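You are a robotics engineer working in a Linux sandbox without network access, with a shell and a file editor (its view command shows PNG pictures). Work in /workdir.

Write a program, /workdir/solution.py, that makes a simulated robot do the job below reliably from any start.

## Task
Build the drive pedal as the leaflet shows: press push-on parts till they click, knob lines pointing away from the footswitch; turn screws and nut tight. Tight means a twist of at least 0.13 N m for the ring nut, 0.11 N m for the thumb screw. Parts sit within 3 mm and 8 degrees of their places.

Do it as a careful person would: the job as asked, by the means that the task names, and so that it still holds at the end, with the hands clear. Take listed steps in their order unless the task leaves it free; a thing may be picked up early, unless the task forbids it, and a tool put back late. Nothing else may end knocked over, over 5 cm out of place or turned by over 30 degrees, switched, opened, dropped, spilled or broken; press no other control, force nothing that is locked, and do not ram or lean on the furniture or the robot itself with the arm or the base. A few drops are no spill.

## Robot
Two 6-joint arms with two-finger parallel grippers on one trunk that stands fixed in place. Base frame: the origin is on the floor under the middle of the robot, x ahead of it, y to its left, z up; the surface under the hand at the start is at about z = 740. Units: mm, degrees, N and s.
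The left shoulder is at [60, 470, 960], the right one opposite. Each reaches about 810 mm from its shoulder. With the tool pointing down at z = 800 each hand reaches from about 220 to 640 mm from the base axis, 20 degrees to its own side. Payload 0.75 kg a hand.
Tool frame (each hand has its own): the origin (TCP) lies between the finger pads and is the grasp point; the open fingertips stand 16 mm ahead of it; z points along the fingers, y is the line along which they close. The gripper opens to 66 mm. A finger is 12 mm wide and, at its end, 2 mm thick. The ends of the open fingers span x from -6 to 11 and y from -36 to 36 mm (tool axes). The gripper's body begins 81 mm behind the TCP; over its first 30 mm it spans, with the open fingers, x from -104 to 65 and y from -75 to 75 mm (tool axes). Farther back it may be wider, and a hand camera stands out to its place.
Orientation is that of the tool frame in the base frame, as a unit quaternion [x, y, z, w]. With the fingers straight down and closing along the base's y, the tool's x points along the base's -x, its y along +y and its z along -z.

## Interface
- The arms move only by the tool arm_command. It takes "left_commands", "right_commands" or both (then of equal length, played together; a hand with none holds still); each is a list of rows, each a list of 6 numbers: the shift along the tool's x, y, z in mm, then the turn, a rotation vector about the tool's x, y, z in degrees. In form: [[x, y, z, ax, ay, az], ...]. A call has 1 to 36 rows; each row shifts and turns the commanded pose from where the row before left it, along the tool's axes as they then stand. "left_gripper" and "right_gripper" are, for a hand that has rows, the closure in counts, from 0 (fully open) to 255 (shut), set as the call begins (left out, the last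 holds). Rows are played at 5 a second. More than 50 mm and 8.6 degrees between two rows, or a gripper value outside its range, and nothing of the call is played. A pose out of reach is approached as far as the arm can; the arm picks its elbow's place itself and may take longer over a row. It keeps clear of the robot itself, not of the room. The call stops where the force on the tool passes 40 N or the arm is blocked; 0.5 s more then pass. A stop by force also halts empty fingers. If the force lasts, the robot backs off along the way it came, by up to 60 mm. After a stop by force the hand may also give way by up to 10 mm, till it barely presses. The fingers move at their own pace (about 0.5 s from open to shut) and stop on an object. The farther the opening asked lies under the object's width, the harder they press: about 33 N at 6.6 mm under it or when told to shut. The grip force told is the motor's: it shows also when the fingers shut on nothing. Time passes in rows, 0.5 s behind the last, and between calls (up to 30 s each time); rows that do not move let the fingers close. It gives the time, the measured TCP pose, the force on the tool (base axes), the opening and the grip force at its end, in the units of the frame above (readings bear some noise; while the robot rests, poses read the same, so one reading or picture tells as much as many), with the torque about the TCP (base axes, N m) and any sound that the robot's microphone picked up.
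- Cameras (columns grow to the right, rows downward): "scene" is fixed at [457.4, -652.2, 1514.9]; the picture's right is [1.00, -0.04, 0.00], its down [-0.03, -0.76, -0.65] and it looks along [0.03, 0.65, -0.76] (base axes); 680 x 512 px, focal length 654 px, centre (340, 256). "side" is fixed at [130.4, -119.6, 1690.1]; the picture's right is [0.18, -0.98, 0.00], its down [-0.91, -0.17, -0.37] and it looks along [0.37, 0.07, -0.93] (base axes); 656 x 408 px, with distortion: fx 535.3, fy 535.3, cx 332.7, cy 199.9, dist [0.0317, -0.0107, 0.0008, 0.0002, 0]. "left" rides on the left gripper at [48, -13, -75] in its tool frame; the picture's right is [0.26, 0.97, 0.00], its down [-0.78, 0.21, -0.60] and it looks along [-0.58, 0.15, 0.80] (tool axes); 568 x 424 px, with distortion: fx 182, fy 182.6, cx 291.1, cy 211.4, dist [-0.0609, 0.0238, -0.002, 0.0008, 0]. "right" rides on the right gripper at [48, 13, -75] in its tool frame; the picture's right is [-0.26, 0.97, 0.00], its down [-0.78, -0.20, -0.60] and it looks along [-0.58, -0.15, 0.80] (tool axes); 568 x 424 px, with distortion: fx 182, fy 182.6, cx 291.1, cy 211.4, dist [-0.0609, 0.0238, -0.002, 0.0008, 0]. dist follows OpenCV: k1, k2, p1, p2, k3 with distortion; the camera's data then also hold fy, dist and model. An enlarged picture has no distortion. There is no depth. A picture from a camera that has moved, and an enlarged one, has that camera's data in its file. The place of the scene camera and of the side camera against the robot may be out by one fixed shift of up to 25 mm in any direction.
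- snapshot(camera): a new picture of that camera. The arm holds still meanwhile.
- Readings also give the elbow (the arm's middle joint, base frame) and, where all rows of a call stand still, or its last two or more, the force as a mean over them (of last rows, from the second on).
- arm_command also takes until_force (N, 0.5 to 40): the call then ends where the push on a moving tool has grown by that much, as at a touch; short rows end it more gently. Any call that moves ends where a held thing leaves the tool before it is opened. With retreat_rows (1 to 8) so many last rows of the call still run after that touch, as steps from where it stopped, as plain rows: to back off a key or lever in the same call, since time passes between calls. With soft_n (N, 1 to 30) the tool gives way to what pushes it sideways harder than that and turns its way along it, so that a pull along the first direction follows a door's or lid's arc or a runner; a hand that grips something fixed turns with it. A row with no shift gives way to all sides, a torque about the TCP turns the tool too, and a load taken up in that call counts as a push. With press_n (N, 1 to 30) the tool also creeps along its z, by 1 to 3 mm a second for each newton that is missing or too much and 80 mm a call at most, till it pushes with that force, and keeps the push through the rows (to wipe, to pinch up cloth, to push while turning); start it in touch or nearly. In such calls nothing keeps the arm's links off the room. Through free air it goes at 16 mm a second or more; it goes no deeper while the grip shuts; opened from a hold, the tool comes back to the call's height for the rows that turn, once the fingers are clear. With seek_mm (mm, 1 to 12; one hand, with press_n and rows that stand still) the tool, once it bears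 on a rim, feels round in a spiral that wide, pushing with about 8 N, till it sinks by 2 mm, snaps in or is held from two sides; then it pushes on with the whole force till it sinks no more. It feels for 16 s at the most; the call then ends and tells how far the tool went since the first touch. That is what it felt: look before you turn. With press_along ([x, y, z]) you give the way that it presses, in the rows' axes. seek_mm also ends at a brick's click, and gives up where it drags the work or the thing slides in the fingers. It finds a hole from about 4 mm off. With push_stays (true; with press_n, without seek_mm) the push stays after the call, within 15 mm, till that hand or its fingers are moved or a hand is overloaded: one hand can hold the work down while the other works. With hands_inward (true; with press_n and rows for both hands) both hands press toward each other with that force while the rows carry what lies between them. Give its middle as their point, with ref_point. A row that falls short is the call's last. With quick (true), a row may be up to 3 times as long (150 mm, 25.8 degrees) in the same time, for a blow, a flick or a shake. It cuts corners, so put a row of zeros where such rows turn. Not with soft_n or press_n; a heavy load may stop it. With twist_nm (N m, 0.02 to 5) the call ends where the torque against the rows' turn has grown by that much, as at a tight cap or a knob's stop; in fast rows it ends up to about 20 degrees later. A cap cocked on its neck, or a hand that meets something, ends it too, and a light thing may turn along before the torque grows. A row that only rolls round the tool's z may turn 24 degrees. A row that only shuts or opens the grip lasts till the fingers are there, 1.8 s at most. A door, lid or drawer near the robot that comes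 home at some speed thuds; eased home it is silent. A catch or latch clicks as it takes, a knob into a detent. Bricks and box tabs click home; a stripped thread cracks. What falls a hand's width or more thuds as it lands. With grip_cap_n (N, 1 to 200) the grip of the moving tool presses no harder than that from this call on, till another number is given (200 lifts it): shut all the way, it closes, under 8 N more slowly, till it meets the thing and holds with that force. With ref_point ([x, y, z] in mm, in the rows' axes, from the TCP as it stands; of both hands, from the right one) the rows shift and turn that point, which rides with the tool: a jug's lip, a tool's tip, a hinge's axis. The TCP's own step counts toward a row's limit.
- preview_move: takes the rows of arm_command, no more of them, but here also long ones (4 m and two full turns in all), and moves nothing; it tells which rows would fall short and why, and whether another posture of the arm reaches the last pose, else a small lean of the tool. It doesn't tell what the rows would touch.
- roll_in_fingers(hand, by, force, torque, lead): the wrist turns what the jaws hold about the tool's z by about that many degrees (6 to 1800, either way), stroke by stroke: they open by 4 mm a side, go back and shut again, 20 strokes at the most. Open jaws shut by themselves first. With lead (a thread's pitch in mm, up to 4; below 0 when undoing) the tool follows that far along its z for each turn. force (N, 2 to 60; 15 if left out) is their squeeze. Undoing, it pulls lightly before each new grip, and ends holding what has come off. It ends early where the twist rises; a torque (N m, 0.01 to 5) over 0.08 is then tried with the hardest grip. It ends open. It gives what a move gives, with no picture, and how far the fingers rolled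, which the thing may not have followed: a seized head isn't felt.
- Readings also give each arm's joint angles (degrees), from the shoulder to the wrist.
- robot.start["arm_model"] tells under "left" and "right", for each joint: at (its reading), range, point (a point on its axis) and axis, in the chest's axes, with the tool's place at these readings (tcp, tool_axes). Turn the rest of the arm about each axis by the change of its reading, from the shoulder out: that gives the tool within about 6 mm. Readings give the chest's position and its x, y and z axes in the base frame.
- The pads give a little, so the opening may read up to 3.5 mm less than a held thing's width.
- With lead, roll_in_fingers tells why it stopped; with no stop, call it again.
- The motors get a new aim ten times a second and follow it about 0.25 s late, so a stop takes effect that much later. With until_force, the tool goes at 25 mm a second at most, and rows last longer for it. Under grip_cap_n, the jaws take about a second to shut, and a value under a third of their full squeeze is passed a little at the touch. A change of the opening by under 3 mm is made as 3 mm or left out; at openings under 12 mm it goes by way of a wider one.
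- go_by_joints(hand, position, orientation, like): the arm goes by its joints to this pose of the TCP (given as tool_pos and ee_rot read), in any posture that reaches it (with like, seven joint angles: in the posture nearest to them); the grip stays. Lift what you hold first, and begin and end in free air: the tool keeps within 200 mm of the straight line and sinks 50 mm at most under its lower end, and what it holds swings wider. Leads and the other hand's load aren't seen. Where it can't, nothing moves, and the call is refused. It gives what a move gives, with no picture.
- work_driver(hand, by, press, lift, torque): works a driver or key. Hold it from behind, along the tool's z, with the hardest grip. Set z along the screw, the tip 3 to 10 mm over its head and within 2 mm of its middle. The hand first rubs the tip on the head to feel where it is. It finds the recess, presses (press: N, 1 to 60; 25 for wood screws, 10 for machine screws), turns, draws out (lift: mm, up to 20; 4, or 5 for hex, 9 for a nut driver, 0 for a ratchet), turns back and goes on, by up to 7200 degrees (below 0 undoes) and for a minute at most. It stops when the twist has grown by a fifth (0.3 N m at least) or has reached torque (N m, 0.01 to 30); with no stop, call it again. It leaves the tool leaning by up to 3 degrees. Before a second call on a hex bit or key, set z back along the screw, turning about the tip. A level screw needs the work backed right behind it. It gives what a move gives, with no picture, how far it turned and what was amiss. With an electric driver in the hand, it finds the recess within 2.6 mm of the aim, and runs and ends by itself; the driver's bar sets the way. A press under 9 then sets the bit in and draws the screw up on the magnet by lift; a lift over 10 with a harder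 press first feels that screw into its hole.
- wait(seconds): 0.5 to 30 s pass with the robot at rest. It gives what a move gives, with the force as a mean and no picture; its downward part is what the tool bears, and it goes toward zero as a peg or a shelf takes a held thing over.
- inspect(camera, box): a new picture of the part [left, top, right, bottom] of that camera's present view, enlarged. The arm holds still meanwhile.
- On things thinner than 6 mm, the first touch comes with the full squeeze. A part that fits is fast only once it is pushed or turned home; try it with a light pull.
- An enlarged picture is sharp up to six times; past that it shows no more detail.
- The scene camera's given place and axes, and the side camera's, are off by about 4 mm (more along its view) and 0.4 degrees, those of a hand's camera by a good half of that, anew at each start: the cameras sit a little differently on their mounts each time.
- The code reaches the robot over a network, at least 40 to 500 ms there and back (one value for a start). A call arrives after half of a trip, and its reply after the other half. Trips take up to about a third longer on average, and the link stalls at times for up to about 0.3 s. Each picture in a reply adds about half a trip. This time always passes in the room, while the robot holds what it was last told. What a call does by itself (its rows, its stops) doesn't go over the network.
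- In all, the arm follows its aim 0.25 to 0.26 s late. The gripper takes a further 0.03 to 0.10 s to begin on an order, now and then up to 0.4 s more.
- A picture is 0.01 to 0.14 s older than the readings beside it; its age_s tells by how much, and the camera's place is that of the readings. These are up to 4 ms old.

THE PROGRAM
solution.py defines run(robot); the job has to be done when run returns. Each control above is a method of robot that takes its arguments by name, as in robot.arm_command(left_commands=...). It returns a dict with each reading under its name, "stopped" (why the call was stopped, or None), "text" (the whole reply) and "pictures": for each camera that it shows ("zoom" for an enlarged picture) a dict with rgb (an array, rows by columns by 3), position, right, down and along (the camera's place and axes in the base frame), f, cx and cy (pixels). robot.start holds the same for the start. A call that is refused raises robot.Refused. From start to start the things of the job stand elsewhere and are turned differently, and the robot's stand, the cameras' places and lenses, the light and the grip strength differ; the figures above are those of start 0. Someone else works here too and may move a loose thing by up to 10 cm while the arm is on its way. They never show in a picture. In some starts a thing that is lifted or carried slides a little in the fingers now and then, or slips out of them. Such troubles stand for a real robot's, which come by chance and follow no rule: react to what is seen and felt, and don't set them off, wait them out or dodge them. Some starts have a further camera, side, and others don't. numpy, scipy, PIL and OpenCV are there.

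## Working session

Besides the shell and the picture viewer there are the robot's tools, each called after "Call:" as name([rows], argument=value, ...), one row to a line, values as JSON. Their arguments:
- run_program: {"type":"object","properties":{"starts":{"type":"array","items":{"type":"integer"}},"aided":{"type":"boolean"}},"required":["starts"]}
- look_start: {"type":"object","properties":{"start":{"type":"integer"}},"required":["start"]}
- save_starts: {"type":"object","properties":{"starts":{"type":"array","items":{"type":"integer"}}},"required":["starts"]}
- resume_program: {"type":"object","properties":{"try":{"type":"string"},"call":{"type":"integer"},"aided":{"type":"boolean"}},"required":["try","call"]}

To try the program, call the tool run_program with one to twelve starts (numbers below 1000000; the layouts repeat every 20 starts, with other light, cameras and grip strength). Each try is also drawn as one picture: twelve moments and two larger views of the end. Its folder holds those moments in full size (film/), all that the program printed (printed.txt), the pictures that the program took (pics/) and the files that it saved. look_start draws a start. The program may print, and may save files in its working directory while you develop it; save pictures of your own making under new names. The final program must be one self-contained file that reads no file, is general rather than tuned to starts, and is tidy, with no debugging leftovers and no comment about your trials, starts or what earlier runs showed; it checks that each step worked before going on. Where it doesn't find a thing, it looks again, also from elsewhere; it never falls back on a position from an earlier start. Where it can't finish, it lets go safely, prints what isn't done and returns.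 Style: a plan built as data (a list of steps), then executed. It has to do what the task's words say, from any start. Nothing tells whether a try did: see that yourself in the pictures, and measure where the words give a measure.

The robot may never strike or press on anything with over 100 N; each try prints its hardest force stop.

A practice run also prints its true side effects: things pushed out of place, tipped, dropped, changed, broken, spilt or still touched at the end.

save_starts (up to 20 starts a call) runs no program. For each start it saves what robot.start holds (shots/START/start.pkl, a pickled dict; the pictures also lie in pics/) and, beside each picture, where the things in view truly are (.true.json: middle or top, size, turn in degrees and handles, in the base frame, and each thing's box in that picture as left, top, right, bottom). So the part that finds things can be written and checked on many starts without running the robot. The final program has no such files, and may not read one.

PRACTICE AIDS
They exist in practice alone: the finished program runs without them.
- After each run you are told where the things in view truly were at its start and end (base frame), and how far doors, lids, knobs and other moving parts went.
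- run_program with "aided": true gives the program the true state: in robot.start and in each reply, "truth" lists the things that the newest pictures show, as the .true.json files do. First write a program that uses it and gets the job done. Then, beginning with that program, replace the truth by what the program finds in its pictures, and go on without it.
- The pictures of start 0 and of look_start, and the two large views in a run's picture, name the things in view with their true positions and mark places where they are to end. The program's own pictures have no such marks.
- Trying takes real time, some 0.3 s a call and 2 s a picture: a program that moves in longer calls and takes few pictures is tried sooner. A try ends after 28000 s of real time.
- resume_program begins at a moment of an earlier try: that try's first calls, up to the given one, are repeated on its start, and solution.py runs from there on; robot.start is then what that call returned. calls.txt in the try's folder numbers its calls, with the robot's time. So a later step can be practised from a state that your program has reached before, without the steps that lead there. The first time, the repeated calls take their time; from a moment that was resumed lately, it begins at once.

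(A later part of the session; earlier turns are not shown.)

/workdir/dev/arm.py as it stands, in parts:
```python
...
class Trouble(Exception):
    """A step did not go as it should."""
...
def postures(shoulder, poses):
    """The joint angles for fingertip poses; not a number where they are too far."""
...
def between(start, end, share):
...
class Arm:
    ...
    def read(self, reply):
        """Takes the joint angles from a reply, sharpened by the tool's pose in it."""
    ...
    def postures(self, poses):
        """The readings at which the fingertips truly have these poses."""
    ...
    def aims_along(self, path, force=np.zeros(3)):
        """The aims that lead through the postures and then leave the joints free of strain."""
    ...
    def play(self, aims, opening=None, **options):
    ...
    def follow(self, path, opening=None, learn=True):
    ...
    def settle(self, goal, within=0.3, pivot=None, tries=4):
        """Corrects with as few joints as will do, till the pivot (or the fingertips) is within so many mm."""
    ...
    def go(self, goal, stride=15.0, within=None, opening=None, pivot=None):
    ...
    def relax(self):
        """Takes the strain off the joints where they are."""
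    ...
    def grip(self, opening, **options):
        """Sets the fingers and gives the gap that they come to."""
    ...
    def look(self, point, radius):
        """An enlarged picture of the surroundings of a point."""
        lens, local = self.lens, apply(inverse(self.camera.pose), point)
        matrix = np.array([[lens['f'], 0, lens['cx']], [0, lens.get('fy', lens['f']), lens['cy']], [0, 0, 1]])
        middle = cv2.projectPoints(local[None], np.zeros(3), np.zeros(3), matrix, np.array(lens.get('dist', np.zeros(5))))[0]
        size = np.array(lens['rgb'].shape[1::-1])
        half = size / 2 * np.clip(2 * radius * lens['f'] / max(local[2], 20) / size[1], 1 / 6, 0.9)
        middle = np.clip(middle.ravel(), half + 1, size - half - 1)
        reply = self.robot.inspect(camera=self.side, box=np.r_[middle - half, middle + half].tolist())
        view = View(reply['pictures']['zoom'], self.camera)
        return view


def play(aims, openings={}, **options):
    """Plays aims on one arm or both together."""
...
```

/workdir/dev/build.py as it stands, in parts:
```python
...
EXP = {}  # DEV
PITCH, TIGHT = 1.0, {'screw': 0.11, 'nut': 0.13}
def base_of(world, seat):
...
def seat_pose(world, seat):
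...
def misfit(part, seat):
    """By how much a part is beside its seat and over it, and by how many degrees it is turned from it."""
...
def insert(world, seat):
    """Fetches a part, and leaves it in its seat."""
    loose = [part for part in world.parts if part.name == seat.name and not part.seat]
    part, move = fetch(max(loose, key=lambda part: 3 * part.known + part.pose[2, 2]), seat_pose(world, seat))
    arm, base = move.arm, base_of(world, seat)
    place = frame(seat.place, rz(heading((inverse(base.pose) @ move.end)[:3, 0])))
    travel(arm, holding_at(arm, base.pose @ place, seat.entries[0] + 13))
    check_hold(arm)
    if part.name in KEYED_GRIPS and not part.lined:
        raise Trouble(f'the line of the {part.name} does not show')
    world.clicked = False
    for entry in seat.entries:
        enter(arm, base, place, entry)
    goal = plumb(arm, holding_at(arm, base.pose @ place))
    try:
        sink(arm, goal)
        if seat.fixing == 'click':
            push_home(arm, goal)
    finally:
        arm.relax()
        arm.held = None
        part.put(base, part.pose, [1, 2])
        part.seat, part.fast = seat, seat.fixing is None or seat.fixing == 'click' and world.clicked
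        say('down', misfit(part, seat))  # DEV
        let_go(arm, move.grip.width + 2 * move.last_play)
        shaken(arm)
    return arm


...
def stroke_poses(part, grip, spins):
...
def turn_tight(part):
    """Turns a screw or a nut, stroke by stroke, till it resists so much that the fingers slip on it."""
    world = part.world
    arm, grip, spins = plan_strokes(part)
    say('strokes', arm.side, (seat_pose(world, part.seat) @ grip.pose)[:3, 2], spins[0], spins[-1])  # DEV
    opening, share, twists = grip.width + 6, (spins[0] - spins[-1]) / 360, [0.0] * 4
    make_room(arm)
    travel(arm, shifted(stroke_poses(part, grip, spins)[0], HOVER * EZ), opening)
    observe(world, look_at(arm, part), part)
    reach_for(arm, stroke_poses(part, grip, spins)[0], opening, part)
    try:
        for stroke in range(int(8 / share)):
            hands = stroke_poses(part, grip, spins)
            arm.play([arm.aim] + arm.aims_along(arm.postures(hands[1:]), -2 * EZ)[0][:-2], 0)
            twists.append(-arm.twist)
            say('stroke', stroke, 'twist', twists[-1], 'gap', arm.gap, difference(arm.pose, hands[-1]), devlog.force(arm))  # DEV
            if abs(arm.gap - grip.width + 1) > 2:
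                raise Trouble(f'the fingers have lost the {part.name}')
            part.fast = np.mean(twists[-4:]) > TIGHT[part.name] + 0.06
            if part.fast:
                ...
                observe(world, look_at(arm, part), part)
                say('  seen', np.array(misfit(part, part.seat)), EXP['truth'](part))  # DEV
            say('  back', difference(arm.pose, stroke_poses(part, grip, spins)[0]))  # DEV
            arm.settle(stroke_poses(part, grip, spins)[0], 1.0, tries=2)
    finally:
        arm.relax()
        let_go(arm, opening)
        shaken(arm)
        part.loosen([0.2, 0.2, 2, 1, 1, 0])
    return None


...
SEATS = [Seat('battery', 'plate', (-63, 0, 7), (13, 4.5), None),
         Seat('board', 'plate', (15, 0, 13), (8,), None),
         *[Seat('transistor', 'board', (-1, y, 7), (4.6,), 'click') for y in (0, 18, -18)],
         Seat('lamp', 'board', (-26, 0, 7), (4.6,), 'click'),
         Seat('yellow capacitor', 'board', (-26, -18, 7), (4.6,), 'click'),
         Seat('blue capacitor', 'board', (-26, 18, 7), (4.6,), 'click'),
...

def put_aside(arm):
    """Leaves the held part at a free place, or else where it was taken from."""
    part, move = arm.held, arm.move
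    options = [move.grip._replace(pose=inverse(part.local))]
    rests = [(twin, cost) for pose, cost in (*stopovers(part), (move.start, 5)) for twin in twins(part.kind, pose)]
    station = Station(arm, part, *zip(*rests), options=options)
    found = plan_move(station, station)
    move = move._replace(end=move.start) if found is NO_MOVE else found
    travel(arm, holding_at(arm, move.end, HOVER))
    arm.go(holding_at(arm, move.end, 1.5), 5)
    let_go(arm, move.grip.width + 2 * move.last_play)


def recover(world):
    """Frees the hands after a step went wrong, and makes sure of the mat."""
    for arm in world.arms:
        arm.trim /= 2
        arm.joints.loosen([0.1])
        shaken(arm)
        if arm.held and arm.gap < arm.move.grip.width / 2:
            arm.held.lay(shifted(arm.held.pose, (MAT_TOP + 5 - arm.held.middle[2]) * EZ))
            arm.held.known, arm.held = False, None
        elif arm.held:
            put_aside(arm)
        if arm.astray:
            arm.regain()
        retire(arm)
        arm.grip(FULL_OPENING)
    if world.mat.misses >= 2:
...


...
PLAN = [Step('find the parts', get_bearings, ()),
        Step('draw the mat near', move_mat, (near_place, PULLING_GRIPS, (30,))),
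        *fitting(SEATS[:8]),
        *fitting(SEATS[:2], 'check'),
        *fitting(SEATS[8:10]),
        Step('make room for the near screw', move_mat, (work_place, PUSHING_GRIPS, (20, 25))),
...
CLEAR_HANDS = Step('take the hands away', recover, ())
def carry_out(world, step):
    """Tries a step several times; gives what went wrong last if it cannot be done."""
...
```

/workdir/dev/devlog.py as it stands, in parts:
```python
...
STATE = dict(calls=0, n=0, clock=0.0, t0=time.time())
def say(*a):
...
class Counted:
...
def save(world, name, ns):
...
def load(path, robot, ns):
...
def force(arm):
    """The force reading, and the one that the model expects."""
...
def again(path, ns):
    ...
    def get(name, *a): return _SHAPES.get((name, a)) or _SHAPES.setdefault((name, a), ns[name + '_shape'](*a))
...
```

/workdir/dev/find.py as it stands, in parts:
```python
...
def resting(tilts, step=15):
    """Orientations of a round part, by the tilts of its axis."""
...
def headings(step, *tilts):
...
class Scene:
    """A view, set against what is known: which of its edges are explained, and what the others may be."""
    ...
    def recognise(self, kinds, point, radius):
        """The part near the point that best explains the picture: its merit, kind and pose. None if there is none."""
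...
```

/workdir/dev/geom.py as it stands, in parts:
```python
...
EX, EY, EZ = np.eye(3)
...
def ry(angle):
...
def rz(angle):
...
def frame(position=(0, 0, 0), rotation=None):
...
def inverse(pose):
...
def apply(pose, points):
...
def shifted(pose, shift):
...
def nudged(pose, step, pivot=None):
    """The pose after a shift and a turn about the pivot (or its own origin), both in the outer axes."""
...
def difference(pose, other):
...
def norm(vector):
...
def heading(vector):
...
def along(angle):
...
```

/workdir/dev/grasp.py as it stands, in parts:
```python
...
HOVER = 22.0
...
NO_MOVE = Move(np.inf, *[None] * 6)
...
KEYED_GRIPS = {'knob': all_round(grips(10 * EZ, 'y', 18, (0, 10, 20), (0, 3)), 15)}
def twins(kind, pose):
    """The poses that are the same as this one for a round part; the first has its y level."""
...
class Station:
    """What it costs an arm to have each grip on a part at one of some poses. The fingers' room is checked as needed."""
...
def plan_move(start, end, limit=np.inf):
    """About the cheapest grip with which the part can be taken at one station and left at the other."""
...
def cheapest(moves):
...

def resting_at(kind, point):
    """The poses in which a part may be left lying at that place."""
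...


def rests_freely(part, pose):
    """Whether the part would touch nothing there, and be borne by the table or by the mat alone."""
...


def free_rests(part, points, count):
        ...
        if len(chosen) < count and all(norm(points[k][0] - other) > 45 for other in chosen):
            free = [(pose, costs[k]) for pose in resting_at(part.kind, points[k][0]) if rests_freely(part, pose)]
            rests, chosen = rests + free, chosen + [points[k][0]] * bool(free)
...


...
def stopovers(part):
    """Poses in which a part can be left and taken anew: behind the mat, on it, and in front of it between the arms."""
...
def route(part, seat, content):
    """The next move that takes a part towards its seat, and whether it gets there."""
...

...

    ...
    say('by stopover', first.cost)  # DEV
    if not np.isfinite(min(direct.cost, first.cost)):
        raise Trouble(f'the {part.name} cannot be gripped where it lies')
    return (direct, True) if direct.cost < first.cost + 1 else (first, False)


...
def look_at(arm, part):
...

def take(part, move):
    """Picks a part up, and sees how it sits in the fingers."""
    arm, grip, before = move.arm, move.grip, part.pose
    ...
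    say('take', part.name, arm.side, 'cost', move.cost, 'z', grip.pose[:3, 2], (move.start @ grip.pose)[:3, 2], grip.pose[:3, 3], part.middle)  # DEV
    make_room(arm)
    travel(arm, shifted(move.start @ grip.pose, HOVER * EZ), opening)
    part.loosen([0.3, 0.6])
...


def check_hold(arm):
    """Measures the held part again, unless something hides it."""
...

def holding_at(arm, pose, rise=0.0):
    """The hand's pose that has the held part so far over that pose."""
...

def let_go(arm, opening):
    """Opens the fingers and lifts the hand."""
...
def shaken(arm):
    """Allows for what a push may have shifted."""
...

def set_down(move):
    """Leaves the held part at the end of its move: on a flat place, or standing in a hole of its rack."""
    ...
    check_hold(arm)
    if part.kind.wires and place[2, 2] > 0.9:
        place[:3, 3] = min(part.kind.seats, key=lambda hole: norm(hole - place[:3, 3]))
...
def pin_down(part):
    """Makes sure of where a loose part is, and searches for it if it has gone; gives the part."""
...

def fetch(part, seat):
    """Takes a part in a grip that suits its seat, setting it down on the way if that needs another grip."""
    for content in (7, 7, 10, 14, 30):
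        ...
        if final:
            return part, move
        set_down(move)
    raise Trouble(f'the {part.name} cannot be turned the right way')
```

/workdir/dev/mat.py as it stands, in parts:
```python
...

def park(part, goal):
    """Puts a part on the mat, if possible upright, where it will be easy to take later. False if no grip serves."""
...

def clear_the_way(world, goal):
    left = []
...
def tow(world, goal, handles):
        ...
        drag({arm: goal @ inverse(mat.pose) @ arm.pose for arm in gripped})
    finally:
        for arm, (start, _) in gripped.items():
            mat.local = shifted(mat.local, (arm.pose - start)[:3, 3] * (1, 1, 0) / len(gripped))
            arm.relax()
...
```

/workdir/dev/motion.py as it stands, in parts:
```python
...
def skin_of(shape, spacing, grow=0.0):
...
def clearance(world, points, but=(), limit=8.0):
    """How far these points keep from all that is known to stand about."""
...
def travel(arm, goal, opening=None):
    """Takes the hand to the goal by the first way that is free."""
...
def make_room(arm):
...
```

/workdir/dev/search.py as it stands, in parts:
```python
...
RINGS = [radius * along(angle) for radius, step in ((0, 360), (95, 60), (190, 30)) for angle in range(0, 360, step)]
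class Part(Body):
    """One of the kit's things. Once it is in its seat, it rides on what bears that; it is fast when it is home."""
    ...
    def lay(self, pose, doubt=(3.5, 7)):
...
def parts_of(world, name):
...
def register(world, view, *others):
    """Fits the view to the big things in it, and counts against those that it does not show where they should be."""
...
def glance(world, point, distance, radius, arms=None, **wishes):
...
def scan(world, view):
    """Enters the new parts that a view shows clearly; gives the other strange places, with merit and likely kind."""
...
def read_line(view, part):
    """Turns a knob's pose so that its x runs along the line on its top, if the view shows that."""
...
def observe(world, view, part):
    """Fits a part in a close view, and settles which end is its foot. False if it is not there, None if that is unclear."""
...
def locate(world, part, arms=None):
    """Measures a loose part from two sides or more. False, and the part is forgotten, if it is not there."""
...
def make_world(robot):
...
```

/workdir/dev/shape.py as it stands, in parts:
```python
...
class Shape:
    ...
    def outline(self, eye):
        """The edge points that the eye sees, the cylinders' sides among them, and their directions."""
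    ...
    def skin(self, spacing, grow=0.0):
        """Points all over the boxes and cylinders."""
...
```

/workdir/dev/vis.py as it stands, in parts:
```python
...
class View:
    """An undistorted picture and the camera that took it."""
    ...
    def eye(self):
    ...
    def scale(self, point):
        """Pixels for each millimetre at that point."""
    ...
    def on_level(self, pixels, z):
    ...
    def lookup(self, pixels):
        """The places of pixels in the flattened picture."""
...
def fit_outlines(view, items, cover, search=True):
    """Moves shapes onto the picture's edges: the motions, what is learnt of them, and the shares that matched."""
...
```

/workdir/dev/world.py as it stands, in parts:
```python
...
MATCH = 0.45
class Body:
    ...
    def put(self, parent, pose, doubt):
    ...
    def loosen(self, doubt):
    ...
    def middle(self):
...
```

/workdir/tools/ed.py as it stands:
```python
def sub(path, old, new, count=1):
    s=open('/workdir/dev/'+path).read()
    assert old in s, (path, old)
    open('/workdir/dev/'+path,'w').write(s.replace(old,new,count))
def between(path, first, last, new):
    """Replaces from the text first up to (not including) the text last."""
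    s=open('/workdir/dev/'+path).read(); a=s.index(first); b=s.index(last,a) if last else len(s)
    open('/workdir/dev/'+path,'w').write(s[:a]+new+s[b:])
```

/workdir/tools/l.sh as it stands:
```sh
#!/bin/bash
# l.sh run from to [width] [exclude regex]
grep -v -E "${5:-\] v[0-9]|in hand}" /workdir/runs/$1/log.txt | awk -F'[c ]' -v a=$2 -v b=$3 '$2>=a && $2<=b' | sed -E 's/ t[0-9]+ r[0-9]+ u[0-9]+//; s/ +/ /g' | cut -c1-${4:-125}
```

```bash
cd /workdir; grep -H -E "TROUBLE|GAVE" runs/042_start*/log.txt | sed -E 's/runs.042_start//; s/log.txt://; s/ t[0-9]+ r[0-9]+ u[0-9]+//' | cut -c1-110; grep -H "in hand" runs/042_start*/log.txt | python3 -c "
import sys,re,numpy as np
for l in sys.stdin:
    v=np.array([float(x) for x in re.findall(r'-?\d+\.\d*',l.split('in hand')[1])])
    if np.linalg.norm(v[:3])>2 or np.linalg.norm(v[3:])>8: print(l.split('/')[1],l.split('[')[1].split()[0],v)
"
```

```text
60/[c384] TROUBLE the fingers have lost the screw
60/[c544] TROUBLE the fingers met something
61/[c70] TROUBLE the battery is not to be seen
63/[c407] TROUBLE the screw does not go in
63/[c681] TROUBLE the fingers met something
65/[c299] TROUBLE the fingers met something
65/[c408] TROUBLE the fingers met something
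66/[c166] TROUBLE the cap is not where it was
66/[c460] TROUBLE the fingers have lost the screw
66/[c642] TROUBLE the screw is not where it was
68/[c589] TROUBLE the blue capacitor cannot be gripped where it lies
69/[c716] TROUBLE the screw has slipped
71/[c292] TROUBLE the fingers met something
71/[c362] TROUBLE the transistor cannot be gripped where it lies
71/[c369] TROUBLE the transistor cannot be gripped where it lies
71/[c376] TROUBLE the transistor cannot be gripped where it lies
71/[c384] TROUBLE the transistor cannot be gripped where it lies
71/[c384] GAVE UP 5 the transistor cannot be gripped where it lies
71/[c391] TROUBLE the transistor cannot be gripped where it lies
71/[c398] TROUBLE the transistor cannot be gripped where it lies
71/[c406] TROUBLE the transistor cannot be gripped where it lies
71/[c413] TROUBLE the transistor cannot be gripped where it lies
71/[c413] GAVE UP 6 the transistor cannot be gripped where it lies
71/[c420] TROUBLE the transistor cannot be gripped where it lies
71/[c428] TROUBLE the transistor cannot be gripped where it lies
71/[c435] TROUBLE the transistor cannot be gripped where it lies
71/[c442] TROUBLE the transistor cannot be gripped where it lies
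71/[c442] GAVE UP 7 the transistor cannot be gripped where it lies
71/[c450] TROUBLE the transistor cannot be gripped where it lies
042_start60 c562 [ 3.34 -0.26  1.45 -0.08  2.55 -1.23]
042_start61 c296 [-1.0000e-01 -8.0000e-02 -0.0000e+00 -3.5000e-01 -4.0000e-02  1.3339e+02]
042_start61 c313 [-7.0000e-02 -4.0000e-02  8.0000e-02 -5.4000e-01  5.3000e-01  1.1902e+02]
042_start61 c332 [-2.4000e-01 -6.0000e-02  6.0000e-02 -1.1300e+00  1.0000e-01 -1.2021e+02]
042_start62 c146 [-0.2  -0.09  0.07 -0.22 -0.31 15.1 ]
042_start63 c147 [-0.81 -0.07 -0.1   0.07 -0.17 63.72]
042_start63 c166 [-2.3000e-01 -6.0000e-02 -0.0000e+00 -6.8000e-01  7.0000e-02  1.6323e+02]
042_start65 c187 [ 1.200e-01 -1.800e-01 -6.000e-02 -1.300e-01 -3.700e-01  8.788e+01]
042_start65 c206 [-0.14 -0.09  0.03 -0.2  -0.57 14.29]
042_start66 c125 [ -0.63  -0.1   -0.13 -68.89  -0.73  81.92]
042_start67 c138 [-1.300e-01 -9.000e-02 -8.000e-02 -1.200e-01  2.000e-02  4.533e+01]
042_start67 c157 [-6.000e-02 -5.000e-02  3.000e-02  2.000e-02 -3.200e-01  2.674e+01]
042_start67 c174 [ 8.000e-02 -8.000e-02  2.000e-02  4.700e-01  3.000e-02 -9.008e+01]
042_start68 c141 [-1.70e-01 -1.80e-01 -1.40e-01  2.00e-02 -7.00e-02 -3.26e+01]
042_start68 c192 [-1.200e-01 -1.600e-01 -1.400e-01 -4.100e-01 -6.000e-02  7.515e+01]
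042_start69 c142 [ 1.1000e-01 -9.0000e-02  2.2000e-01 -2.0000e-02 -2.1000e-01  1.1668e+02]
042_start69 c197 [ -0.18  -0.14  -0.16   0.4   -0.17 -74.99]
042_start69 c215 [  -0.31   -0.13   -0.28    0.78   -0.14 -120.3 ]
042_start70 c121 [-0.32 -0.13 -0.13 -0.26  0.02 17.64]
042_start70 c140 [-8.000e-02 -1.400e-01 -2.700e-01 -3.000e-02 -2.000e-02  4.717e+01]
042_start70 c204 [-1.11 -0.04  5.43 -0.07 -3.89 -0.12]
042_start71 c140 [ 1.0000e-01 -1.3000e-01 -1.5000e-01 -1.6000e-01 -6.0000e-02  1.4512e+02]
```

```bash
cd /workdir; tools/l.sh 042_start69 700 730 150 'xxxx' | head -40; tools/l.sh 042_start70 198 210 150 'xxxx'
```

```text
[c702] v179 r mat:0.96/0.9 screw:0.64/1.1 chi 3
[c704] v180 r mat:0.91/0.7 screw:0.62/0.9 chi 17
[c704] direct screw 0.75
[c704] take screw right cost 0.75 z [ 0.17 0. -0.98] [-0.13 -0.08 -0.99] [0.57 0. 3.75] [ 467.05 -367.69 765.68]
[c706] v181 r mat:0.87/0.5 screw:0.53/1.1 chi 4
[c710] at grip [ 0.6 0.4 0.62 0.2 0.26 -0.18]
[c711] gap 14.30 16
[c713] v182 r mat:0.69/0.4 screw:0.54/0.4 chi 4
[c713] in hand [ 0.16 -0.14 -0.23 0.26 0.22 0.04]
[c716] v183 r shell:0.90/1.3 chi 6
[c716] v184 r shell:0.90/0.1 chi 0
[c716] TROUBLE the screw has slipped
[c727] v185 r mat:0.82/0.4 chi 0
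[c727] v186 r mat:0.84/0.5 screw:0.75/0.0 chi 0
[c729] v187 r mat:0.59/0.6 screw:0.51/1.3 chi 12
[c729] direct screw inf
[c729] by stopover 5.59
[c729] take screw right cost 5.59 z [ 0.87 0. -0.5 ] [-0.47 -0.14 -0.87] [2.86 0. 5.35] [ 471.96 -364.16 770.99]
[c199] at grip [-0.19 -0.37 0.52 -0.16 -0.08 -0.28]
[c200] gap 49.00 50
[c202] v84 r mat:0.85/0.6 shell:0.92/0.7 board:0.72/0.1 chi 22
[c202] in hand [ 0.01 0.01 0.1 0.13 0.03 -0.05]
[c204] v85 r mat:0.84/0.1 plate:0.73/0.3 shell:0.95/0.3 chi 3
[c204] v86 r mat:0.85/0.1 plate:0.73/0.2 shell:0.95/0.1 board:0.72/5.6 chi 10
[c204] in hand [-1.11 -0.04 5.43 -0.07 -3.89 -0.12]
[c210] v87 r mat:0.84/0.2 plate:0.75/0.3 shell:0.96/0.2 board:0.70/0.1 chi 5
[c210] in hand [-0.02 0.01 0.08 -0.02 -0.05 0.01]
[c210] lined up [-0.1 0.31 -0.02 0.46 0.24 0.03]
```

```bash
cd /workdir; python3 tools/sheet.py 3 500 runs/042_start69/v0182.jpg runs/042_start69/v0183.jpg runs/042_start69/v0186.jpg
```

```text
(no output)
```

View /workdir/view/s.png

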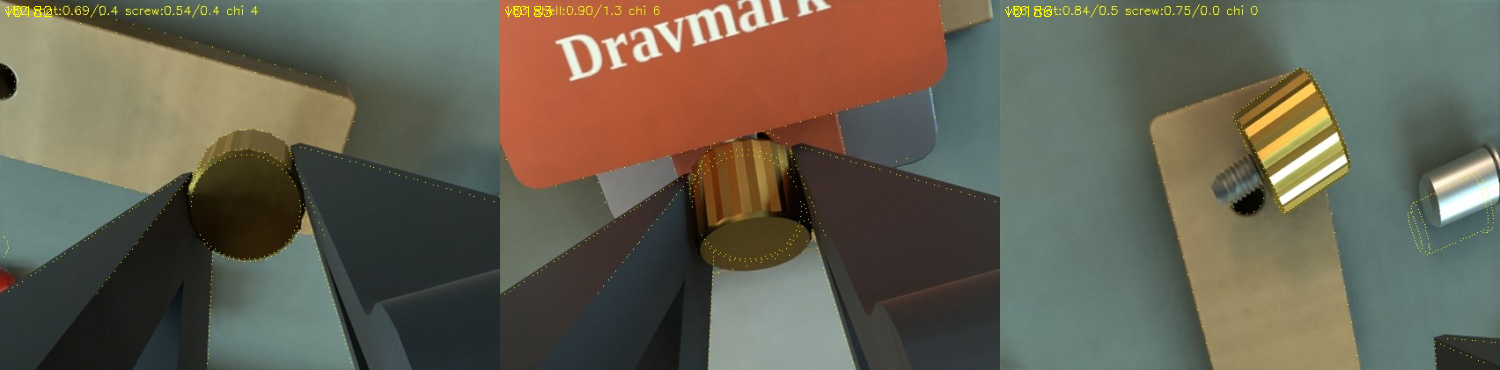

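```bash
cd /workdir; cat > /tmp/e4.py <<'EOF'
from ed import *
# --- in-hand slips
between('grasp.py','def check_hold(arm):','def holding_at(','''def slips(arm, view):
    """Poses to which the held part may have slid and swung between the fingers, each after how well it matches."""
    part, axes = arm.held, block_diag(arm.pose[:3, :3], arm.pose[:3, :3])
    cover, veils = axes @ np.diag(np.square([2.5, 0.5, 2.5, 2, 10, 2])) @ axes.T, arm.world.veils(view, part)
    for swing, slide in itertools.product((0,) if part.big else range(-60, 61, 15), (0, 5)):
        pose = shifted(arm.pose @ frame(rotation=ry(swing)) @ part.local, -slide * EZ)
        if len(view.outline(part.shape, pose, veils)[0]) >= 20:
            step, _, matched = fit_outlines(view, [(part.shape, pose, arm.pose[:3, 3], veils)], cover)
            yield matched[0] - abs(swing) / 1000, nudged(pose, step, arm.pose[:3, 3])


def check_hold(arm):
    """Measures the held part again, unless something hides it."""
    part, world = arm.held, arm.world
    view, before = look_at(arm, part), part.local
    part.loosen([0.2, 0.05, 0.2, 0.2, 0.7, 0.2])
    share = register(world, view, part).get(part, 1)
    if share < 0.65:
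        matched, pose = max([(0, None), *slips(arm, view)], key=lambda slip: slip[0])
        say('slip search', share, matched)  # DEV
        if matched > (share + 0.12 if share >= MATCH else MATCH):
            part.put(arm.hand, pose, [1, 0.3, 1, 1, 4, 1])
            share = register(world, view, part).get(part, 1)
    if share < MATCH or arm.gap < arm.move.grip.width - 4:
        raise Trouble(f'the {part.name} has slipped')
    read_line(view, part)
    say('in hand', difference(part.local, before))  # DEV


''')
sub('grasp.py','''def let_go(arm, opening):''','''def choose_end(arm, poses, extras=0.0):
    """Plans the rest of the move anew, for the way in which the part sits in the fingers now."""
    station = Station(arm, arm.held, poses, extras, [arm.move.grip._replace(pose=inverse(arm.held.local))])
    move = plan_move(station, station)
    say('new end', move.cost)  # DEV
    if move is NO_MOVE:
        raise Trouble(f'the {arm.held.name} sits badly in the fingers')
    arm.move = move


def carry(arm, rise, keyed=False):
    """Takes the held part to so far over the end of its move; gives the move, which a slip may have changed."""
    for arrived in (False, True, True, True):
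        slip = difference(arm.held.local, inverse(arm.move.grip.pose))
        if norm(slip[:3]) > 3.5 or norm(slip[3:]) > 10:
            choose_end(arm, [arm.move.end] if keyed else twins(arm.held.kind, arm.move.end))
        elif arrived:
            return arm.move
        travel(arm, holding_at(arm, arm.move.end, rise))
        check_hold(arm)
    raise Trouble(f'the {arm.held.name} keeps slipping')


def let_go(arm, opening):''')
between('grasp.py','def set_down(move):','    if part.kind.wires and place','''def set_down(arm):
    """Leaves the held part at the end of its move: on a flat place, or standing in a hole of its rack."""
    move, part, mat = carry(arm, HOVER), arm.held, arm.world.mat
    place = inverse(mat.pose) @ move.end
''')
sub('grasp.py','''            return part, move
        set_down(move)''','''            return move.arm
        set_down(move.arm)''')
sub('grasp.py','''    """Takes a part in a grip that suits its seat, setting it down on the way if that needs another grip."""''','''    """Takes a part in a grip that suits its seat, setting it down on the way if it needs another; gives the arm."""''')
sub('mat.py','set_down(move)','set_down(move.arm)')
between('build.py','    part, move = fetch(','    if part.name in KEYED_GRIPS and not part.lined','''    arm = fetch(max(loose, key=lambda part: 3 * part.known + part.pose[2, 2]), seat_pose(world, seat))
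    part, base, move = arm.held, base_of(world, seat), carry(arm, seat.entries[0] + 13, seat.name in KEYED_GRIPS)
    place = frame(seat.place, rz(heading((inverse(base.pose) @ move.end)[:3, 0])))
''')
between('grasp.py','def resting_at(kind, point):','def rests_freely','''def resting_at(part, point):
    """The poses in which a part may be left at that place, with their costs: lying, standing, or else as it is held."""
    kind, held = part.kind, any(arm.held is part for arm in part.world.arms)
    lying = resting((90,), 30) if kind.round and kind.name != 'washer' else []
    standing = [] if kind.wires else [np.eye(3)] if kind.round else headings(30)
    hanging = [rz(way) @ part.pose[:3, :3] for way in range(-90, 91, 30) if held]
    return [(frame(point - (rest[2] @ kind.skin.T).min() * EZ - rest @ kind.shape.middle, rest), cost)
            for rests, cost in ((standing + lying, 0), (hanging, 6)) for rest in rests]


''')
sub('grasp.py','''[(pose, costs[k]) for pose in resting_at(part.kind, points[k][0]) if rests_freely(part, pose)]''','''[(pose, costs[k] + cost) for pose, cost in resting_at(part, points[k][0]) if rests_freely(part, pose)]''')
between('build.py','def put_aside(arm):','def recover(','''def put_aside(arm):
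    """Leaves the held part at a free place."""
    choose_end(arm, *zip(*[(twin, cost) for pose, cost in stopovers(arm.held) for twin in twins(arm.held.kind, pose)]))
    travel(arm, holding_at(arm, arm.move.end, HOVER))
    arm.go(holding_at(arm, arm.move.end, 1), 5)
    let_go(arm, arm.move.grip.width + 2 * arm.move.last_play)


''')
# --- turning
between('build.py',"    opening, share, twists =","    make_room(arm)\n    travel(arm, shifted(stroke_poses",'''    opening, share, twists, tight = grip.width + 6, (spins[0] - spins[-1]) / 360, [], TIGHT[part.name]
''')
between('build.py',"        for stroke in range(int(8 / share)):","    finally:\n        arm.relax()\n        let_go(arm, opening)",'''        for stroke in range(math.ceil((max(misfit(part, part.seat)[1], 0) + 1.8) / PITCH / share)):
            hands = stroke_poses(part, grip, spins)
            arm.play([arm.aim] + arm.aims_along(arm.postures(hands[1:]), -2 * EZ)[0][:-2], 0)
            twists.append(-arm.twist)
            say('stroke', stroke, 'twist', twists[-1], 'gap', arm.gap, difference(arm.pose, hands[-1]), devlog.force(arm))  # DEV
            if abs(arm.gap - grip.width + 1) > 2:
                raise Trouble(f'the fingers have lost the {part.name}')
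            if stroke > 3 and np.mean(twists[-4:]) > max(tight + 0.06, np.median(twists) + 0.1) and misfit(part, part.seat)[1] < 2:
                break
            arm.follow(list(arm.postures(hands[-2::-1])), opening)
            part.loosen([0.02, 0.02, 0.7 * PITCH * share, 0.1, 0.1, 0])
            part.local = shifted(part.local, -np.clip(misfit(part, part.seat)[1], 0, PITCH * share) * EZ)
            if stroke % 4 == 0:
                shaken(arm)
                observe(world, look_at(arm, part), part)
                say('  seen', np.array(misfit(part, part.seat)), EXP['truth'](part))  # DEV
            say('  back', difference(arm.pose, stroke_poses(part, grip, spins)[0]))  # DEV
            arm.settle(stroke_poses(part, grip, spins)[0], 1.0, tries=2)
        part.fast = np.mean(twists[-6:]) > tight
''')
sub('build.py','''        part.loosen([0.2, 0.2, 2, 1, 1, 0])
    return None
''','''        part.loosen([0.2, 0.2, 2, 1, 1, 0])
''')
sub('arm.py','''        view = View(reply['pictures']['zoom'], self.camera)
        return view''','''        return View(reply['pictures']['zoom'], self.camera)''')
EOF
PYTHONPATH=tools python3 /tmp/e4.py; sed -n 1,60p dev/vis.py; grep -n "^def \|    def " dev/vis.py dev/shape.py dev/geom.py | cut -c1-130 | awk -F: '{printf "%s; ", $3}'
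```

```text
from models import *  # DEV


# ---------------------------------------------------------------- pictures

def camera_pose(picture):
    u, _, v = np.linalg.svd(np.array([picture['right'], picture['down'], picture['along']], float).T)
    return frame(picture['position'], u @ v)


class View:
    """An undistorted picture and the camera that took it."""

    def __init__(self, picture, camera):
        self.rgb, self.camera, self.pose = picture['rgb'], camera, camera.pose
        self.height, self.width = self.rgb.shape[:2]
        self.focal = np.array([picture['f'], picture.get('fy', picture['f'])], float)
        self.centre = np.array([picture['cx'], picture['cy']], float) - 0.5
        self.brightness, self.cache = float(np.median(self.rgb[::4, ::4].mean(2))) + 4, {}
        self.grain = float(np.median(np.linalg.norm(self.smooth(0.7)[::4, 2::4] - self.smooth(0.7)[::4, :-2:4], axis=2)))

    @property
    def eye(self):
        return self.pose[:3, 3]

    def project(self, points):
        local = (points - self.eye) @ self.pose[:3, :3]
        return local[..., :2] / np.maximum(local[..., 2:], 1e-3) * self.focal + self.centre

    def scale(self, point):
        """Pixels for each millimetre at that point."""
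        return self.focal[0] / max((point - self.eye) @ self.pose[:3, 2], 10.0)

    def rays(self, pixels):
        flat = (np.asarray(pixels, float) - self.centre) / self.focal
        return np.concatenate([flat, np.ones_like(flat[..., :1])], -1) @ self.pose[:3, :3].T

    def on_level(self, pixels, z):
        rays = self.rays(pixels)
        return self.eye + rays * (z - self.eye[2]) / np.minimum(rays[..., 2:], -1e-3)

    def inside(self, pixels, margin=4):
        return ((pixels > margin) & (pixels < np.array([self.width, self.height]) - 1 - margin)).all(-1)

    def normals(self, points, tangents):
        """The pixels of edge points, and the edges' normals in the picture."""
        pixels = self.project(points)
        run = unit(self.project(points + 0.1 * tangents) - pixels)
        return pixels, np.stack([-run[..., 1], run[..., 0]], -1)

    def slopes(self, points, normals, pivot):
        """How each point moves along its normal when it is shifted, or turned about the pivot."""
        local = (points - self.eye) @ self.pose[:3, :3]
        scaled = normals * self.focal / local[:, 2:]
        shift = np.c_[scaled, -(scaled * local[:, :2]).sum(1) / local[:, 2]] @ self.pose[:3, :3].T
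        return np.c_[shift, np.cross(points - pivot, shift) * DEG]

    def smooth(self, blur):
        if blur not in self.cache:
            self.cache[blur] = cv2.GaussianBlur(np.sqrt(self.rgb.astype(np.float32) + 6) * 16, (0, 0), blur)
def camera_pose(picture);     def __init__(self, picture, camera);     def eye(self);     def project(self, points);     def scale(self, point);     def rays(self, pixels);     def on_level(self, pixels, z);     def inside(self, pixels, margin=4);     def normals(self, points, tangents);     def slopes(self, points, normals, pivot);     def smooth(self, blur);     def sample(self, pixels, blur);     def lookup(self, pixels);     def ridges(self);     def edge_scores(self, pixels, normals, spread);     def edges_near(self, pixels, normals, reach);     def open_to(self, points, veils);     def outline(self, shape, pose, veils=(), most=700); def match(offsets, places, strengths, sigma);     def __init__(self, view, items, step); def rough_step(view, outlines, cover); def fit_outlines(view, items, cover, search=True);     def __init__(self, spacing=2.0);     def include(self, corners);     def edge(self, points, tangents);     def line(self, a, b);     def circle(self, x, y, z, radius);     def core(self, x, y, radius, low, high);     def rod(self, x, y, radius, low, high, bevel=0.0, foot=True, top=True);     def box(self, x0, x1, y0, y1, low, high);     def block(self, x0, x1, y0, y1, low, high, corner=0.0, foot=True);     def hull(self, corners);     def outline(self, eye);     def sketch(self, viewpoint, count=72);     def skin(self, spacing, grow=0.0);     def top_at(self, x, y);     def hides(self, points, eye, grow=-0.15);     def clearance(self, points, limit); def turn(vector); def turn_vector(rotation); def rx(angle); def ry(angle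); def rz(angle); def frame(position=(0, 0, 0), rotation=None); def inverse(pose); def apply(pose, points); def shifted(pose, shift); def nudged(pose, step, pivot=None); def difference(pose, other); def norm(vector); def unit(vector); def wrap(angle, period=360); def heading(vector); def along(angle); def angle_between(a, b); def aligning(a, b); def sphere(count); def grid(*axes); 
```

```bash
cd /workdir; tools/l.sh 042_start61 20 75 110 'xxxx' | grep -v "new " | sed -n 1,60p | cut -c1-100 | tail -32
```

```text
[c21] v6 l mat:0.68/0.2 plate:0.72/0.4 chi 3
[c23] v7 l mat:0.62/0.3 plate:0.73/0.4 shell:0.83/0.4 chi 8
[c25] v8 l mat:0.65/0.5 plate:0.65/0.9 shell:0.83/0.4 chi 9
[c27] v9 l mat:0.64/0.5 plate:0.71/0.4 shell:0.79/0.5 chi 11
[c29] v10 l mat:0.90/0.4 shell:0.89/0.7 board:0.68/0.5 chi 6
[c31] v11 l mat:0.70/0.8 plate:0.66/0.8 shell:0.87/0.6 board:0.69/0.2 chi 12
[c33] v12 l mat:0.87/0.9 shell:0.85/0.6 board:0.67/0.9 chi 7
[c35] v13 l mat:0.79/0.8 plate:0.66/0.8 shell:0.83/0.2 board:0.66/0.1 chi 10
[c37] v14 l mat:0.58/0.7 shell:0.93/0.4 board:0.67/0.4 chi 6
[c39] v15 l mat:0.52/0.6 board:0.58/0.6 chi 3
[c41] v16 l mat:0.59/0.3 shell:0.87/0.2 board:0.77/1.1 chi 2
[c43] v17 l mat:0.73/0.6 plate:0.63/0.9 shell:0.85/0.4 chi 5
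[c45] v18 l mat:0.83/0.4 plate:0.78/0.5 shell:0.80/0.6 board:0.68/0.3 chi 7
[c47] v19 l mat:0.74/0.7 plate:0.65/0.4 shell:0.82/0.1 board:0.58/1.1 chi 33
[c50] v20 l mat:0.61/1.2 shell:0.76/0.6 board:0.54/0.9 chi 12
[c52] v21 l mat:0.63/0.8 shell:0.86/0.2 board:0.64/0.9 chi 11
[c54] v22 l mat:0.71/0.4 board:0.63/0.2 chi 2
[c56] v23 l mat:0.46/0.2 chi 0
[c58] v24 l mat:0.47/0.3 chi 0
[c60] v25 l mat:0.57/0.3 shell:0.82/0.6 chi 1
[c62] v26 l mat:0.67/0.9 chi 1
[c64] v27 l 
[c66] v28 l mat:0.77/0.7 plate:0.62/0.9 shell:0.80/0.7 chi 9
[c68] v29 l mat:0.66/0.7 plate:0.69/0.6 shell:0.74/0.5 chi 12
[c70] v30 l mat:0.72/0.4 plate:0.75/0.6 shell:0.82/0.6 board:0.59/0.4 chi 10
[c70] TROUBLE the battery is not to be seen
```

```bash
cd /workdir; tools/l.sh 042_start61 71 95 110 'xxxx' | head -8; python3 tools/sheet.py 4 380 runs/042_start61/v001[1-8].jpg
```

```text
[c83] v31 r mat mat:0.72/1.4 plate:0.57/1.1 chi 3
[c85] v32 r mat:0.62/0.8 plate:0.59/0.5 shell:0.72/0.4 board:0.52/1.8 chi 9
[c87] v33 r mat:0.69/2.5 plate:0.56/2.6 shell:0.68/2.9 chi 21
[c90] v34 l mat:0.71/1.2 plate:0.66/1.3 shell:0.77/1.4 board:0.64/2.3 chi 8
[c92] v35 l mat:0.69/0.0 plate:0.64/0.3 shell:0.78/0.5 board:0.51/0.6 chi 8
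[c94] v36 l mat:0.86/0.7 plate:0.66/0.4 shell:0.82/0.6 board:0.65/0.9 chi 11
```

View /workdir/view/s.png

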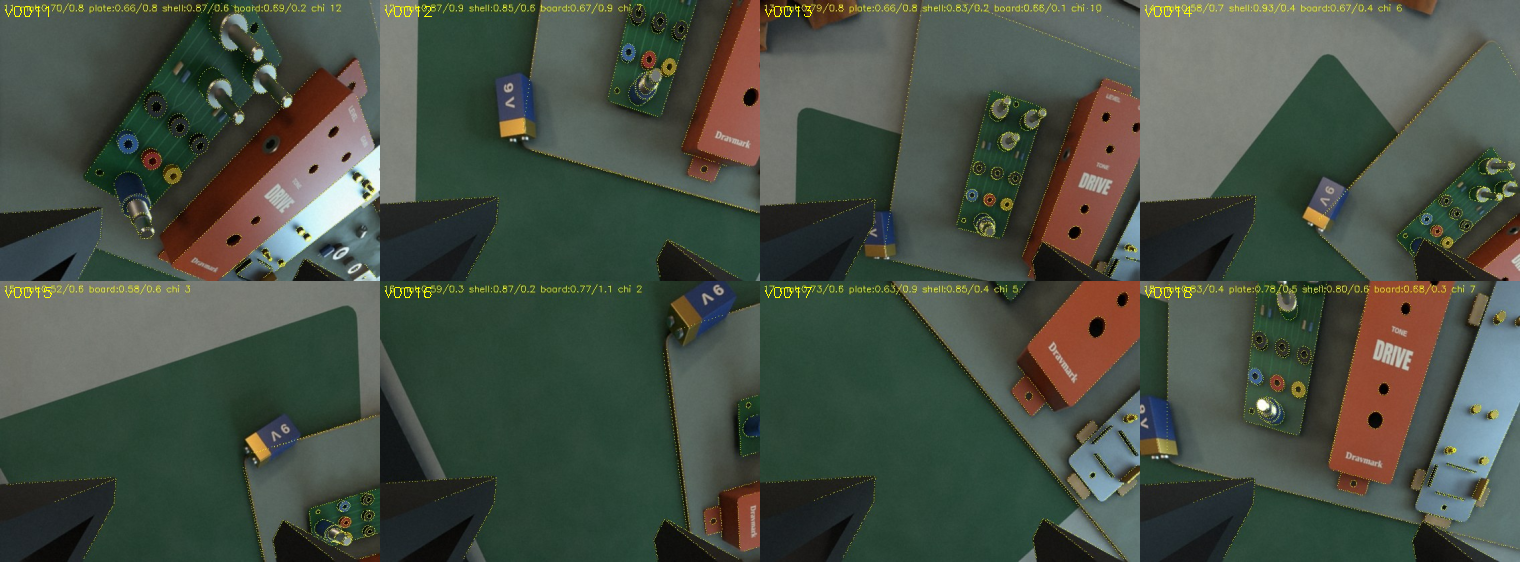

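```bash
cd /workdir; cat > /tmp/e5.py <<'EOF'
from ed import *
between('find.py','def colour_share(','def has_colour','''def coloured(view, kind, rgb):
    """Which of these values from the view have the kind's colour."""
    red, green, blue = np.moveaxis(rgb + 4.0, -1, 0)
    return kind.colour(np.log(red / green), np.log(blue / green), (red + green + blue) / 3 / view.brightness)


def colour_share(view, kind, pixels):
    return coloured(view, kind, view.rgb.reshape(-1, 3)[view.lookup(pixels)]).mean()


def colour_patches(view, kind, point):
    """The place, if any, at about the height of the point, that is most filled with the kind's colour."""
    shares = cv2.GaussianBlur(coloured(view, kind, view.rgb).astype(np.float32), (0, 0), 8 * view.scale(point))
    _, most, _, pixel = cv2.minMaxLoc(shares)
    return [view.on_level(pixel, point[2])] if kind.share and most > 0.45 else []


''')
between('search.py','def find_big(','def scan(','''def spot_big(world, view, kind, point, radius):
    """Whether a new part of this kind is in the view near the point, and still there when seen from other sides."""
    found = Scene(world, view).recognise([kind], point, radius)
    if not found or found[0] < 0.3:
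        return False
    part = Part(world, kind, found[2])
    part.lay(found[2], (4, 4))
    return locate(world, part)


def find_big(world, kind, centre):
    """Finds the shell, the circuit board or the battery in wide views, or in closer ones of patches of its colour."""
    for ring in RINGS[:7] + [1.3 * ring for ring in RINGS[7:]]:
        point = np.array([*(centre + 1.2 * ring)[:2].clip((280, -420), (650, 260)), MAT_TOP + 5])
        view = glance(world, point, 270, 110 + 0.6 * kind.shape.reach)
        if spot_big(world, view, kind, point, 60):
            return
        for patch in colour_patches(view, kind, point):
            with contextlib.suppress(Trouble):
                if spot_big(world, glance(world, patch, 100 + 1.5 * kind.shape.reach, 2 * kind.shape.reach), kind, patch, 15):
                    return
    raise Trouble(f'the {kind.name} is not to be seen')


''')
EOF
PYTHONPATH=tools python3 /tmp/e5.py
cat > /tmp/t4.py <<'EOF'
import sys,os,time; sys.path.insert(0,'/workdir/dev'); os.chdir('/tmp')
import build as M, devlog
from build import *
for run,state,k in (('71','p4',3),('61','p1',13),('61','p1',14),('68','p8',7)):
    w=devlog.load(f'/workdir/runs/042_start{run}/{state}.state',None,vars(M)); s=SEATS[k]
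    for p in [p for p in parts_of(w,s.name) if not p.seat]:
        t=time.time()
        try:
            m,final=route(p,seat_pose(w,s),7)
            print(run,s.name,p.middle.round(),'up %.1f'%p.pose[2,2],final,m.arm.side,'%.1f'%m.cost,'z',(m.end@m.grip.pose)[:3,2],m.first_play,m.last_play,'%.1fs'%(time.time()-t))
        except Trouble as e: print(run,e,p.middle.round(), apply(inverse(w.mat.pose),p.middle).round())
# slip search
w,view,others=devlog.again('/workdir/runs/042_start69/k0183.pkl',vars(M))
arm=w.arms[1]; t=time.time()
r=sorted(slips(arm,view),key=lambda s:-s[0])
print(time.time()-t,[(round(m,2),difference(inverse(arm.pose)@p,arm.held.local)) for m,p in r[:4]])
w,view,others=devlog.again('/workdir/runs/042_start69/k0182.pkl',vars(M))
arm=w.arms[1]; t=time.time()
r=sorted(slips(arm,view),key=lambda s:-s[0])
print(time.time()-t,[(round(m,2),difference(inverse(arm.pose)@p,arm.held.local)) for m,p in r[:4]])
EOF
python3 /tmp/t4.py
```

```text
71 transistor [ 452. -387.  754.] up -0.0 False right 9.3 z [ 0.26 -0.   -0.97] 3.5 3.5 11.9s
71 transistor [ 658. -146.  747.] up -0.0 False right 11.4 z [ 0.22 -0.5  -0.84] 3.5 3.5 4.6s
61 cap [ 288. -435.  755.] up 1.0 True right 0.2 z [ 0.15 -0.07 -0.99] 3.5 3.5 0.0s
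61 knob [ 311. -368.  757.] up 1.0 True right 0.7 z [-0.1   0.34 -0.94] 3.5 3.5 0.0s
61 knob [ 331. -262.  758.] up 1.0 True right 0.7 z [-0.1   0.34 -0.94] 3.5 3.5 0.0s
61 knob [ 294. -303.  757.] up 1.0 True right 0.7 z [-0.1   0.34 -0.94] 3.5 3.5 0.0s
68 blue capacitor [ 660. -139.  745.] up -0.0 False right 10.7 z [ 0.26 -0.   -0.97] 3.5 3.5 6.1s
0.5653412342071533 [(0.64, array([ 3.07, -0.07, -3.13, -0.22, 39.54,  0.08])), (0.62, array([ 2.97, -0.1 , -3.  , -0.18, 39.47,  0.11])), (0.62, array([ 3.04, -0.07, -3.08, -0.24, 39.54,  0.06])), (0.61, array([ 2.97, -0.1 , -2.99, -0.17, 39.48,  0.11]))]
0.7840259075164795 [(0.54, array([ 0.19, -0.26, -0.3 ,  0.8 ,  0.22,  0.13])), (0.53, array([ 0.15, -0.27, -0.21,  0.81,  0.23,  0.13])), (0.53, array([ 0.2 , -0.28, -0.3 ,  0.86,  0.25,  0.25])), (0.52, array([ 0.18, -0.26, -0.29,  0.8 ,  0.21,  0.03]))]
```

```bash
cd /workdir; cat > /tmp/t5.py <<'EOF'
import sys,os,time; sys.path.insert(0,'/workdir/dev'); os.chdir('/tmp')
import build as M, devlog
from build import *
from multiprocessing import Pool
def one(seed):
    rng=np.random.default_rng(seed)
    run,state=[('71','p1'),('62','p1'),('65','p1'),('63','p1')][seed%4]
    w=devlog.load(f'/workdir/runs/042_start{run}/{state}.state',None,vars(M))
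    name=['transistor','lamp','blue capacitor','screw','nut','cap','knob','washer'][seed//4%8]
    p=parts_of(w,name)[0]; s=[s for s in SEATS if s.name==name][0]
    for _ in range(500):
        pt=apply(w.mat.pose,(rng.uniform(-125,125),rng.uniform(-290,100),0))
        onmat=(np.abs(apply(inverse(w.mat.pose),pt)[:2])<(115,280)).all()
        pt[2]=MAT_TOP if onmat else TABLE
        rests=resting_at(p,pt); pose=rests[rng.integers(len(rests))][0]
        pose=nudged(pose,np.r_[0,0,0,0,0,rng.uniform(-15,15)],apply(pose,p.shape.middle))
        def room(pose):
            sk=apply(pose,skin_of(p.shape,1.5)); sk=sk[sk[:,2]>pt[2]+2.5]
            return clearance(w,sk,[p],2.4)
        if room(pose)<1: continue
        way=np.cross(pose[:3,2],EZ)*rng.choice([-1,1]) if abs(pose[2,2])<.5 else along(rng.uniform(0,360))
        for k in range(80):
            if room(shifted(pose,way*0.4))<0.2: break
            pose=shifted(pose,way*0.4)
        else: continue
        m=apply(inverse(w.mat.pose)@pose,p.shape.middle)
        if onmat and not (np.abs(m[:2])<(115,280)).all(): continue
        break
    p.lay(pose); t=time.time()
    try:
        mv,final=route(p,seat_pose(w,s),7); r=f'{final} {mv.cost:.1f} play {mv.first_play}'
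    except Trouble as e: r='NONE'
    return f'{seed} {name} up {pose[2,2]:.0f} at {m.round()} way {heading(way):.0f} {r} {time.time()-t:.0f}s'
with Pool(os.cpu_count()) as P:
    res=P.map(one,range(96))
print(os.cpu_count()); print('\n'.join(r for r in res if 'NONE' in r or float(r.split(' play')[0].split()[-1])>20)); print(len(res))
EOF
time python3 /tmp/t5.py
```

```text
multiprocessing.pool.RemoteTraceback: 
"""
Traceback (most recent call last):
  File "/tmp/t5.py", line 20, in one
    if room(pose)<1: continue
       ~~~~^^^^^^
  File "/tmp/t5.py", line 19, in room
    return clearance(w,sk,[p],2.4)
  File "/workdir/dev/motion.py", line 39, in clearance
    low, high = points.min(0), points.max(0)
                ~~~~~~~~~~^^^
ValueError: zero-size array to reduction operation minimum which has no identity
"""

The above exception was the direct cause of the following exception:

Traceback (most recent call last):
  File "/tmp/t5.py", line 35, in <module>
    res=P.map(one,range(96))
ValueError: zero-size array to reduction operation minimum which has no identity

real	5m21.150s
user	9m17.643s
sys	0m6.670s
```

```bash
cd /workdir; nproc; python3 - <<'EOF'
s=open('/tmp/t5.py').read()
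s=s.replace("sk=sk[sk[:,2]>pt[2]+2.5]","sk=sk+2.5*EZ*(sk[:,2:]<pt[2]+2.5)")
s=s.replace("""        mv,final=route(p,seat_pose(w,s),7); r=f'{final} {mv.cost:.1f} play {mv.first_play}'
""","""        sts=[Station(a,p,[p.pose]) for a in w.arms]; mv=cheapest(map(plan_move,sts,sts)); r=f'{mv.cost/2:.1f} play {mv.first_play}'
        if mv is NO_MOVE: raise Trouble
""").replace(">20))",">7))").replace("Pool(os.cpu_count())","Pool(2)")
open('/tmp/t5.py','w').write(s)
EOF
time OMP_NUM_THREADS=1 OPENBLAS_NUM_THREADS=1 python3 /tmp/t5.py
```

```text
2
2
5 lamp up 0 at [ -13. -232.    4.] way -81 NONE 1s
68 lamp up 0 at [  -3. -206.    4.] way 1 NONE 1s
96
real	0m36.775s
user	1m8.425s
sys	0m0.161s
```

```bash
cd /workdir; cat > /tmp/e6.py <<'EOF'
from ed import *
s=open('/workdir/dev/mat.py').read(); a=s.index('def park('); b=s.index('def clear_the_way'); park=s[a:b]
open('/workdir/dev/mat.py','w').write(s[:a]+s[b:])
sub('grasp.py','def fetch(part, seat):',park+'''def free_up(part):
    """Moves away the nearest loose part that may keep the fingers from this one."""
    gaps = {other: norm(other.middle - part.middle) - other.shape.reach - part.shape.reach
            for other in part.world.parts if other.known and not other.seat and other is not part}
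    if not any(gaps[other] < 20 and park(pin_down(other), part.world.mat.pose) for other in sorted(gaps, key=gaps.get)):
        raise Trouble(f'the {part.name} cannot be gripped where it lies')


def fetch(part, seat):''')
sub('grasp.py','''    if not np.isfinite(min(direct.cost, first.cost)):
        raise Trouble(f'the {part.name} cannot be gripped where it lies')
''','')
sub('grasp.py','''        take(part, move)
        if final:''','''        if move is NO_MOVE:
            free_up(part)
            continue
        take(part, move)
        if final:''')
EOF
PYTHONPATH=tools python3 /tmp/e6.py
cat > /tmp/stub045.py <<'EOF'
import sys, os; sys.path.insert(0,'/workdir/dev')
import build as M, devlog
from build import *
def run(robot):
    devlog.STATE.update(limit=9000, patience=25)
    EXP.update(truth=lambda part: '')
    w=make_world(devlog.Counted(robot))
    for n,step in enumerate(PLAN):
        say('STEP',n,step.title)
        t=carry_out(w,step)
        if t:
            say('GAVE UP',n,t); print('GAVE UP',n,t); break
        devlog.save(w,f'p{n}',vars(M))
    else: print('built; troubles', devlog.STATE.get('troubles',0))
    carry_out(w,CLEAR_HANDS)
EOF
cp /tmp/stub045.py solution.py; cd /tmp; python3 -m pyflakes /workdir/dev/*.py 2>/dev/null | grep -v "may be undefined\|unable to detect" | head; python3 /tmp/t4.py 2>&1 | head -3; df -h /workdir | tail -1; du -sh /workdir/runs
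```

```text
71 transistor [ 452. -387.  754.] up -0.0 False right 9.3 z [ 0.26 -0.   -0.97] 3.5 3.5 9.5s
71 transistor [ 658. -146.  747.] up -0.0 False right 11.4 z [ 0.22 -0.5  -0.84] 3.5 3.5 4.3s
61 cap [ 288. -435.  755.] up 1.0 True right 0.2 z [ 0.15 -0.07 -0.99] 3.5 3.5 0.0s
/dev/vda        252G  7.8G   74G  10% /
6.0G	/workdir/runs
```

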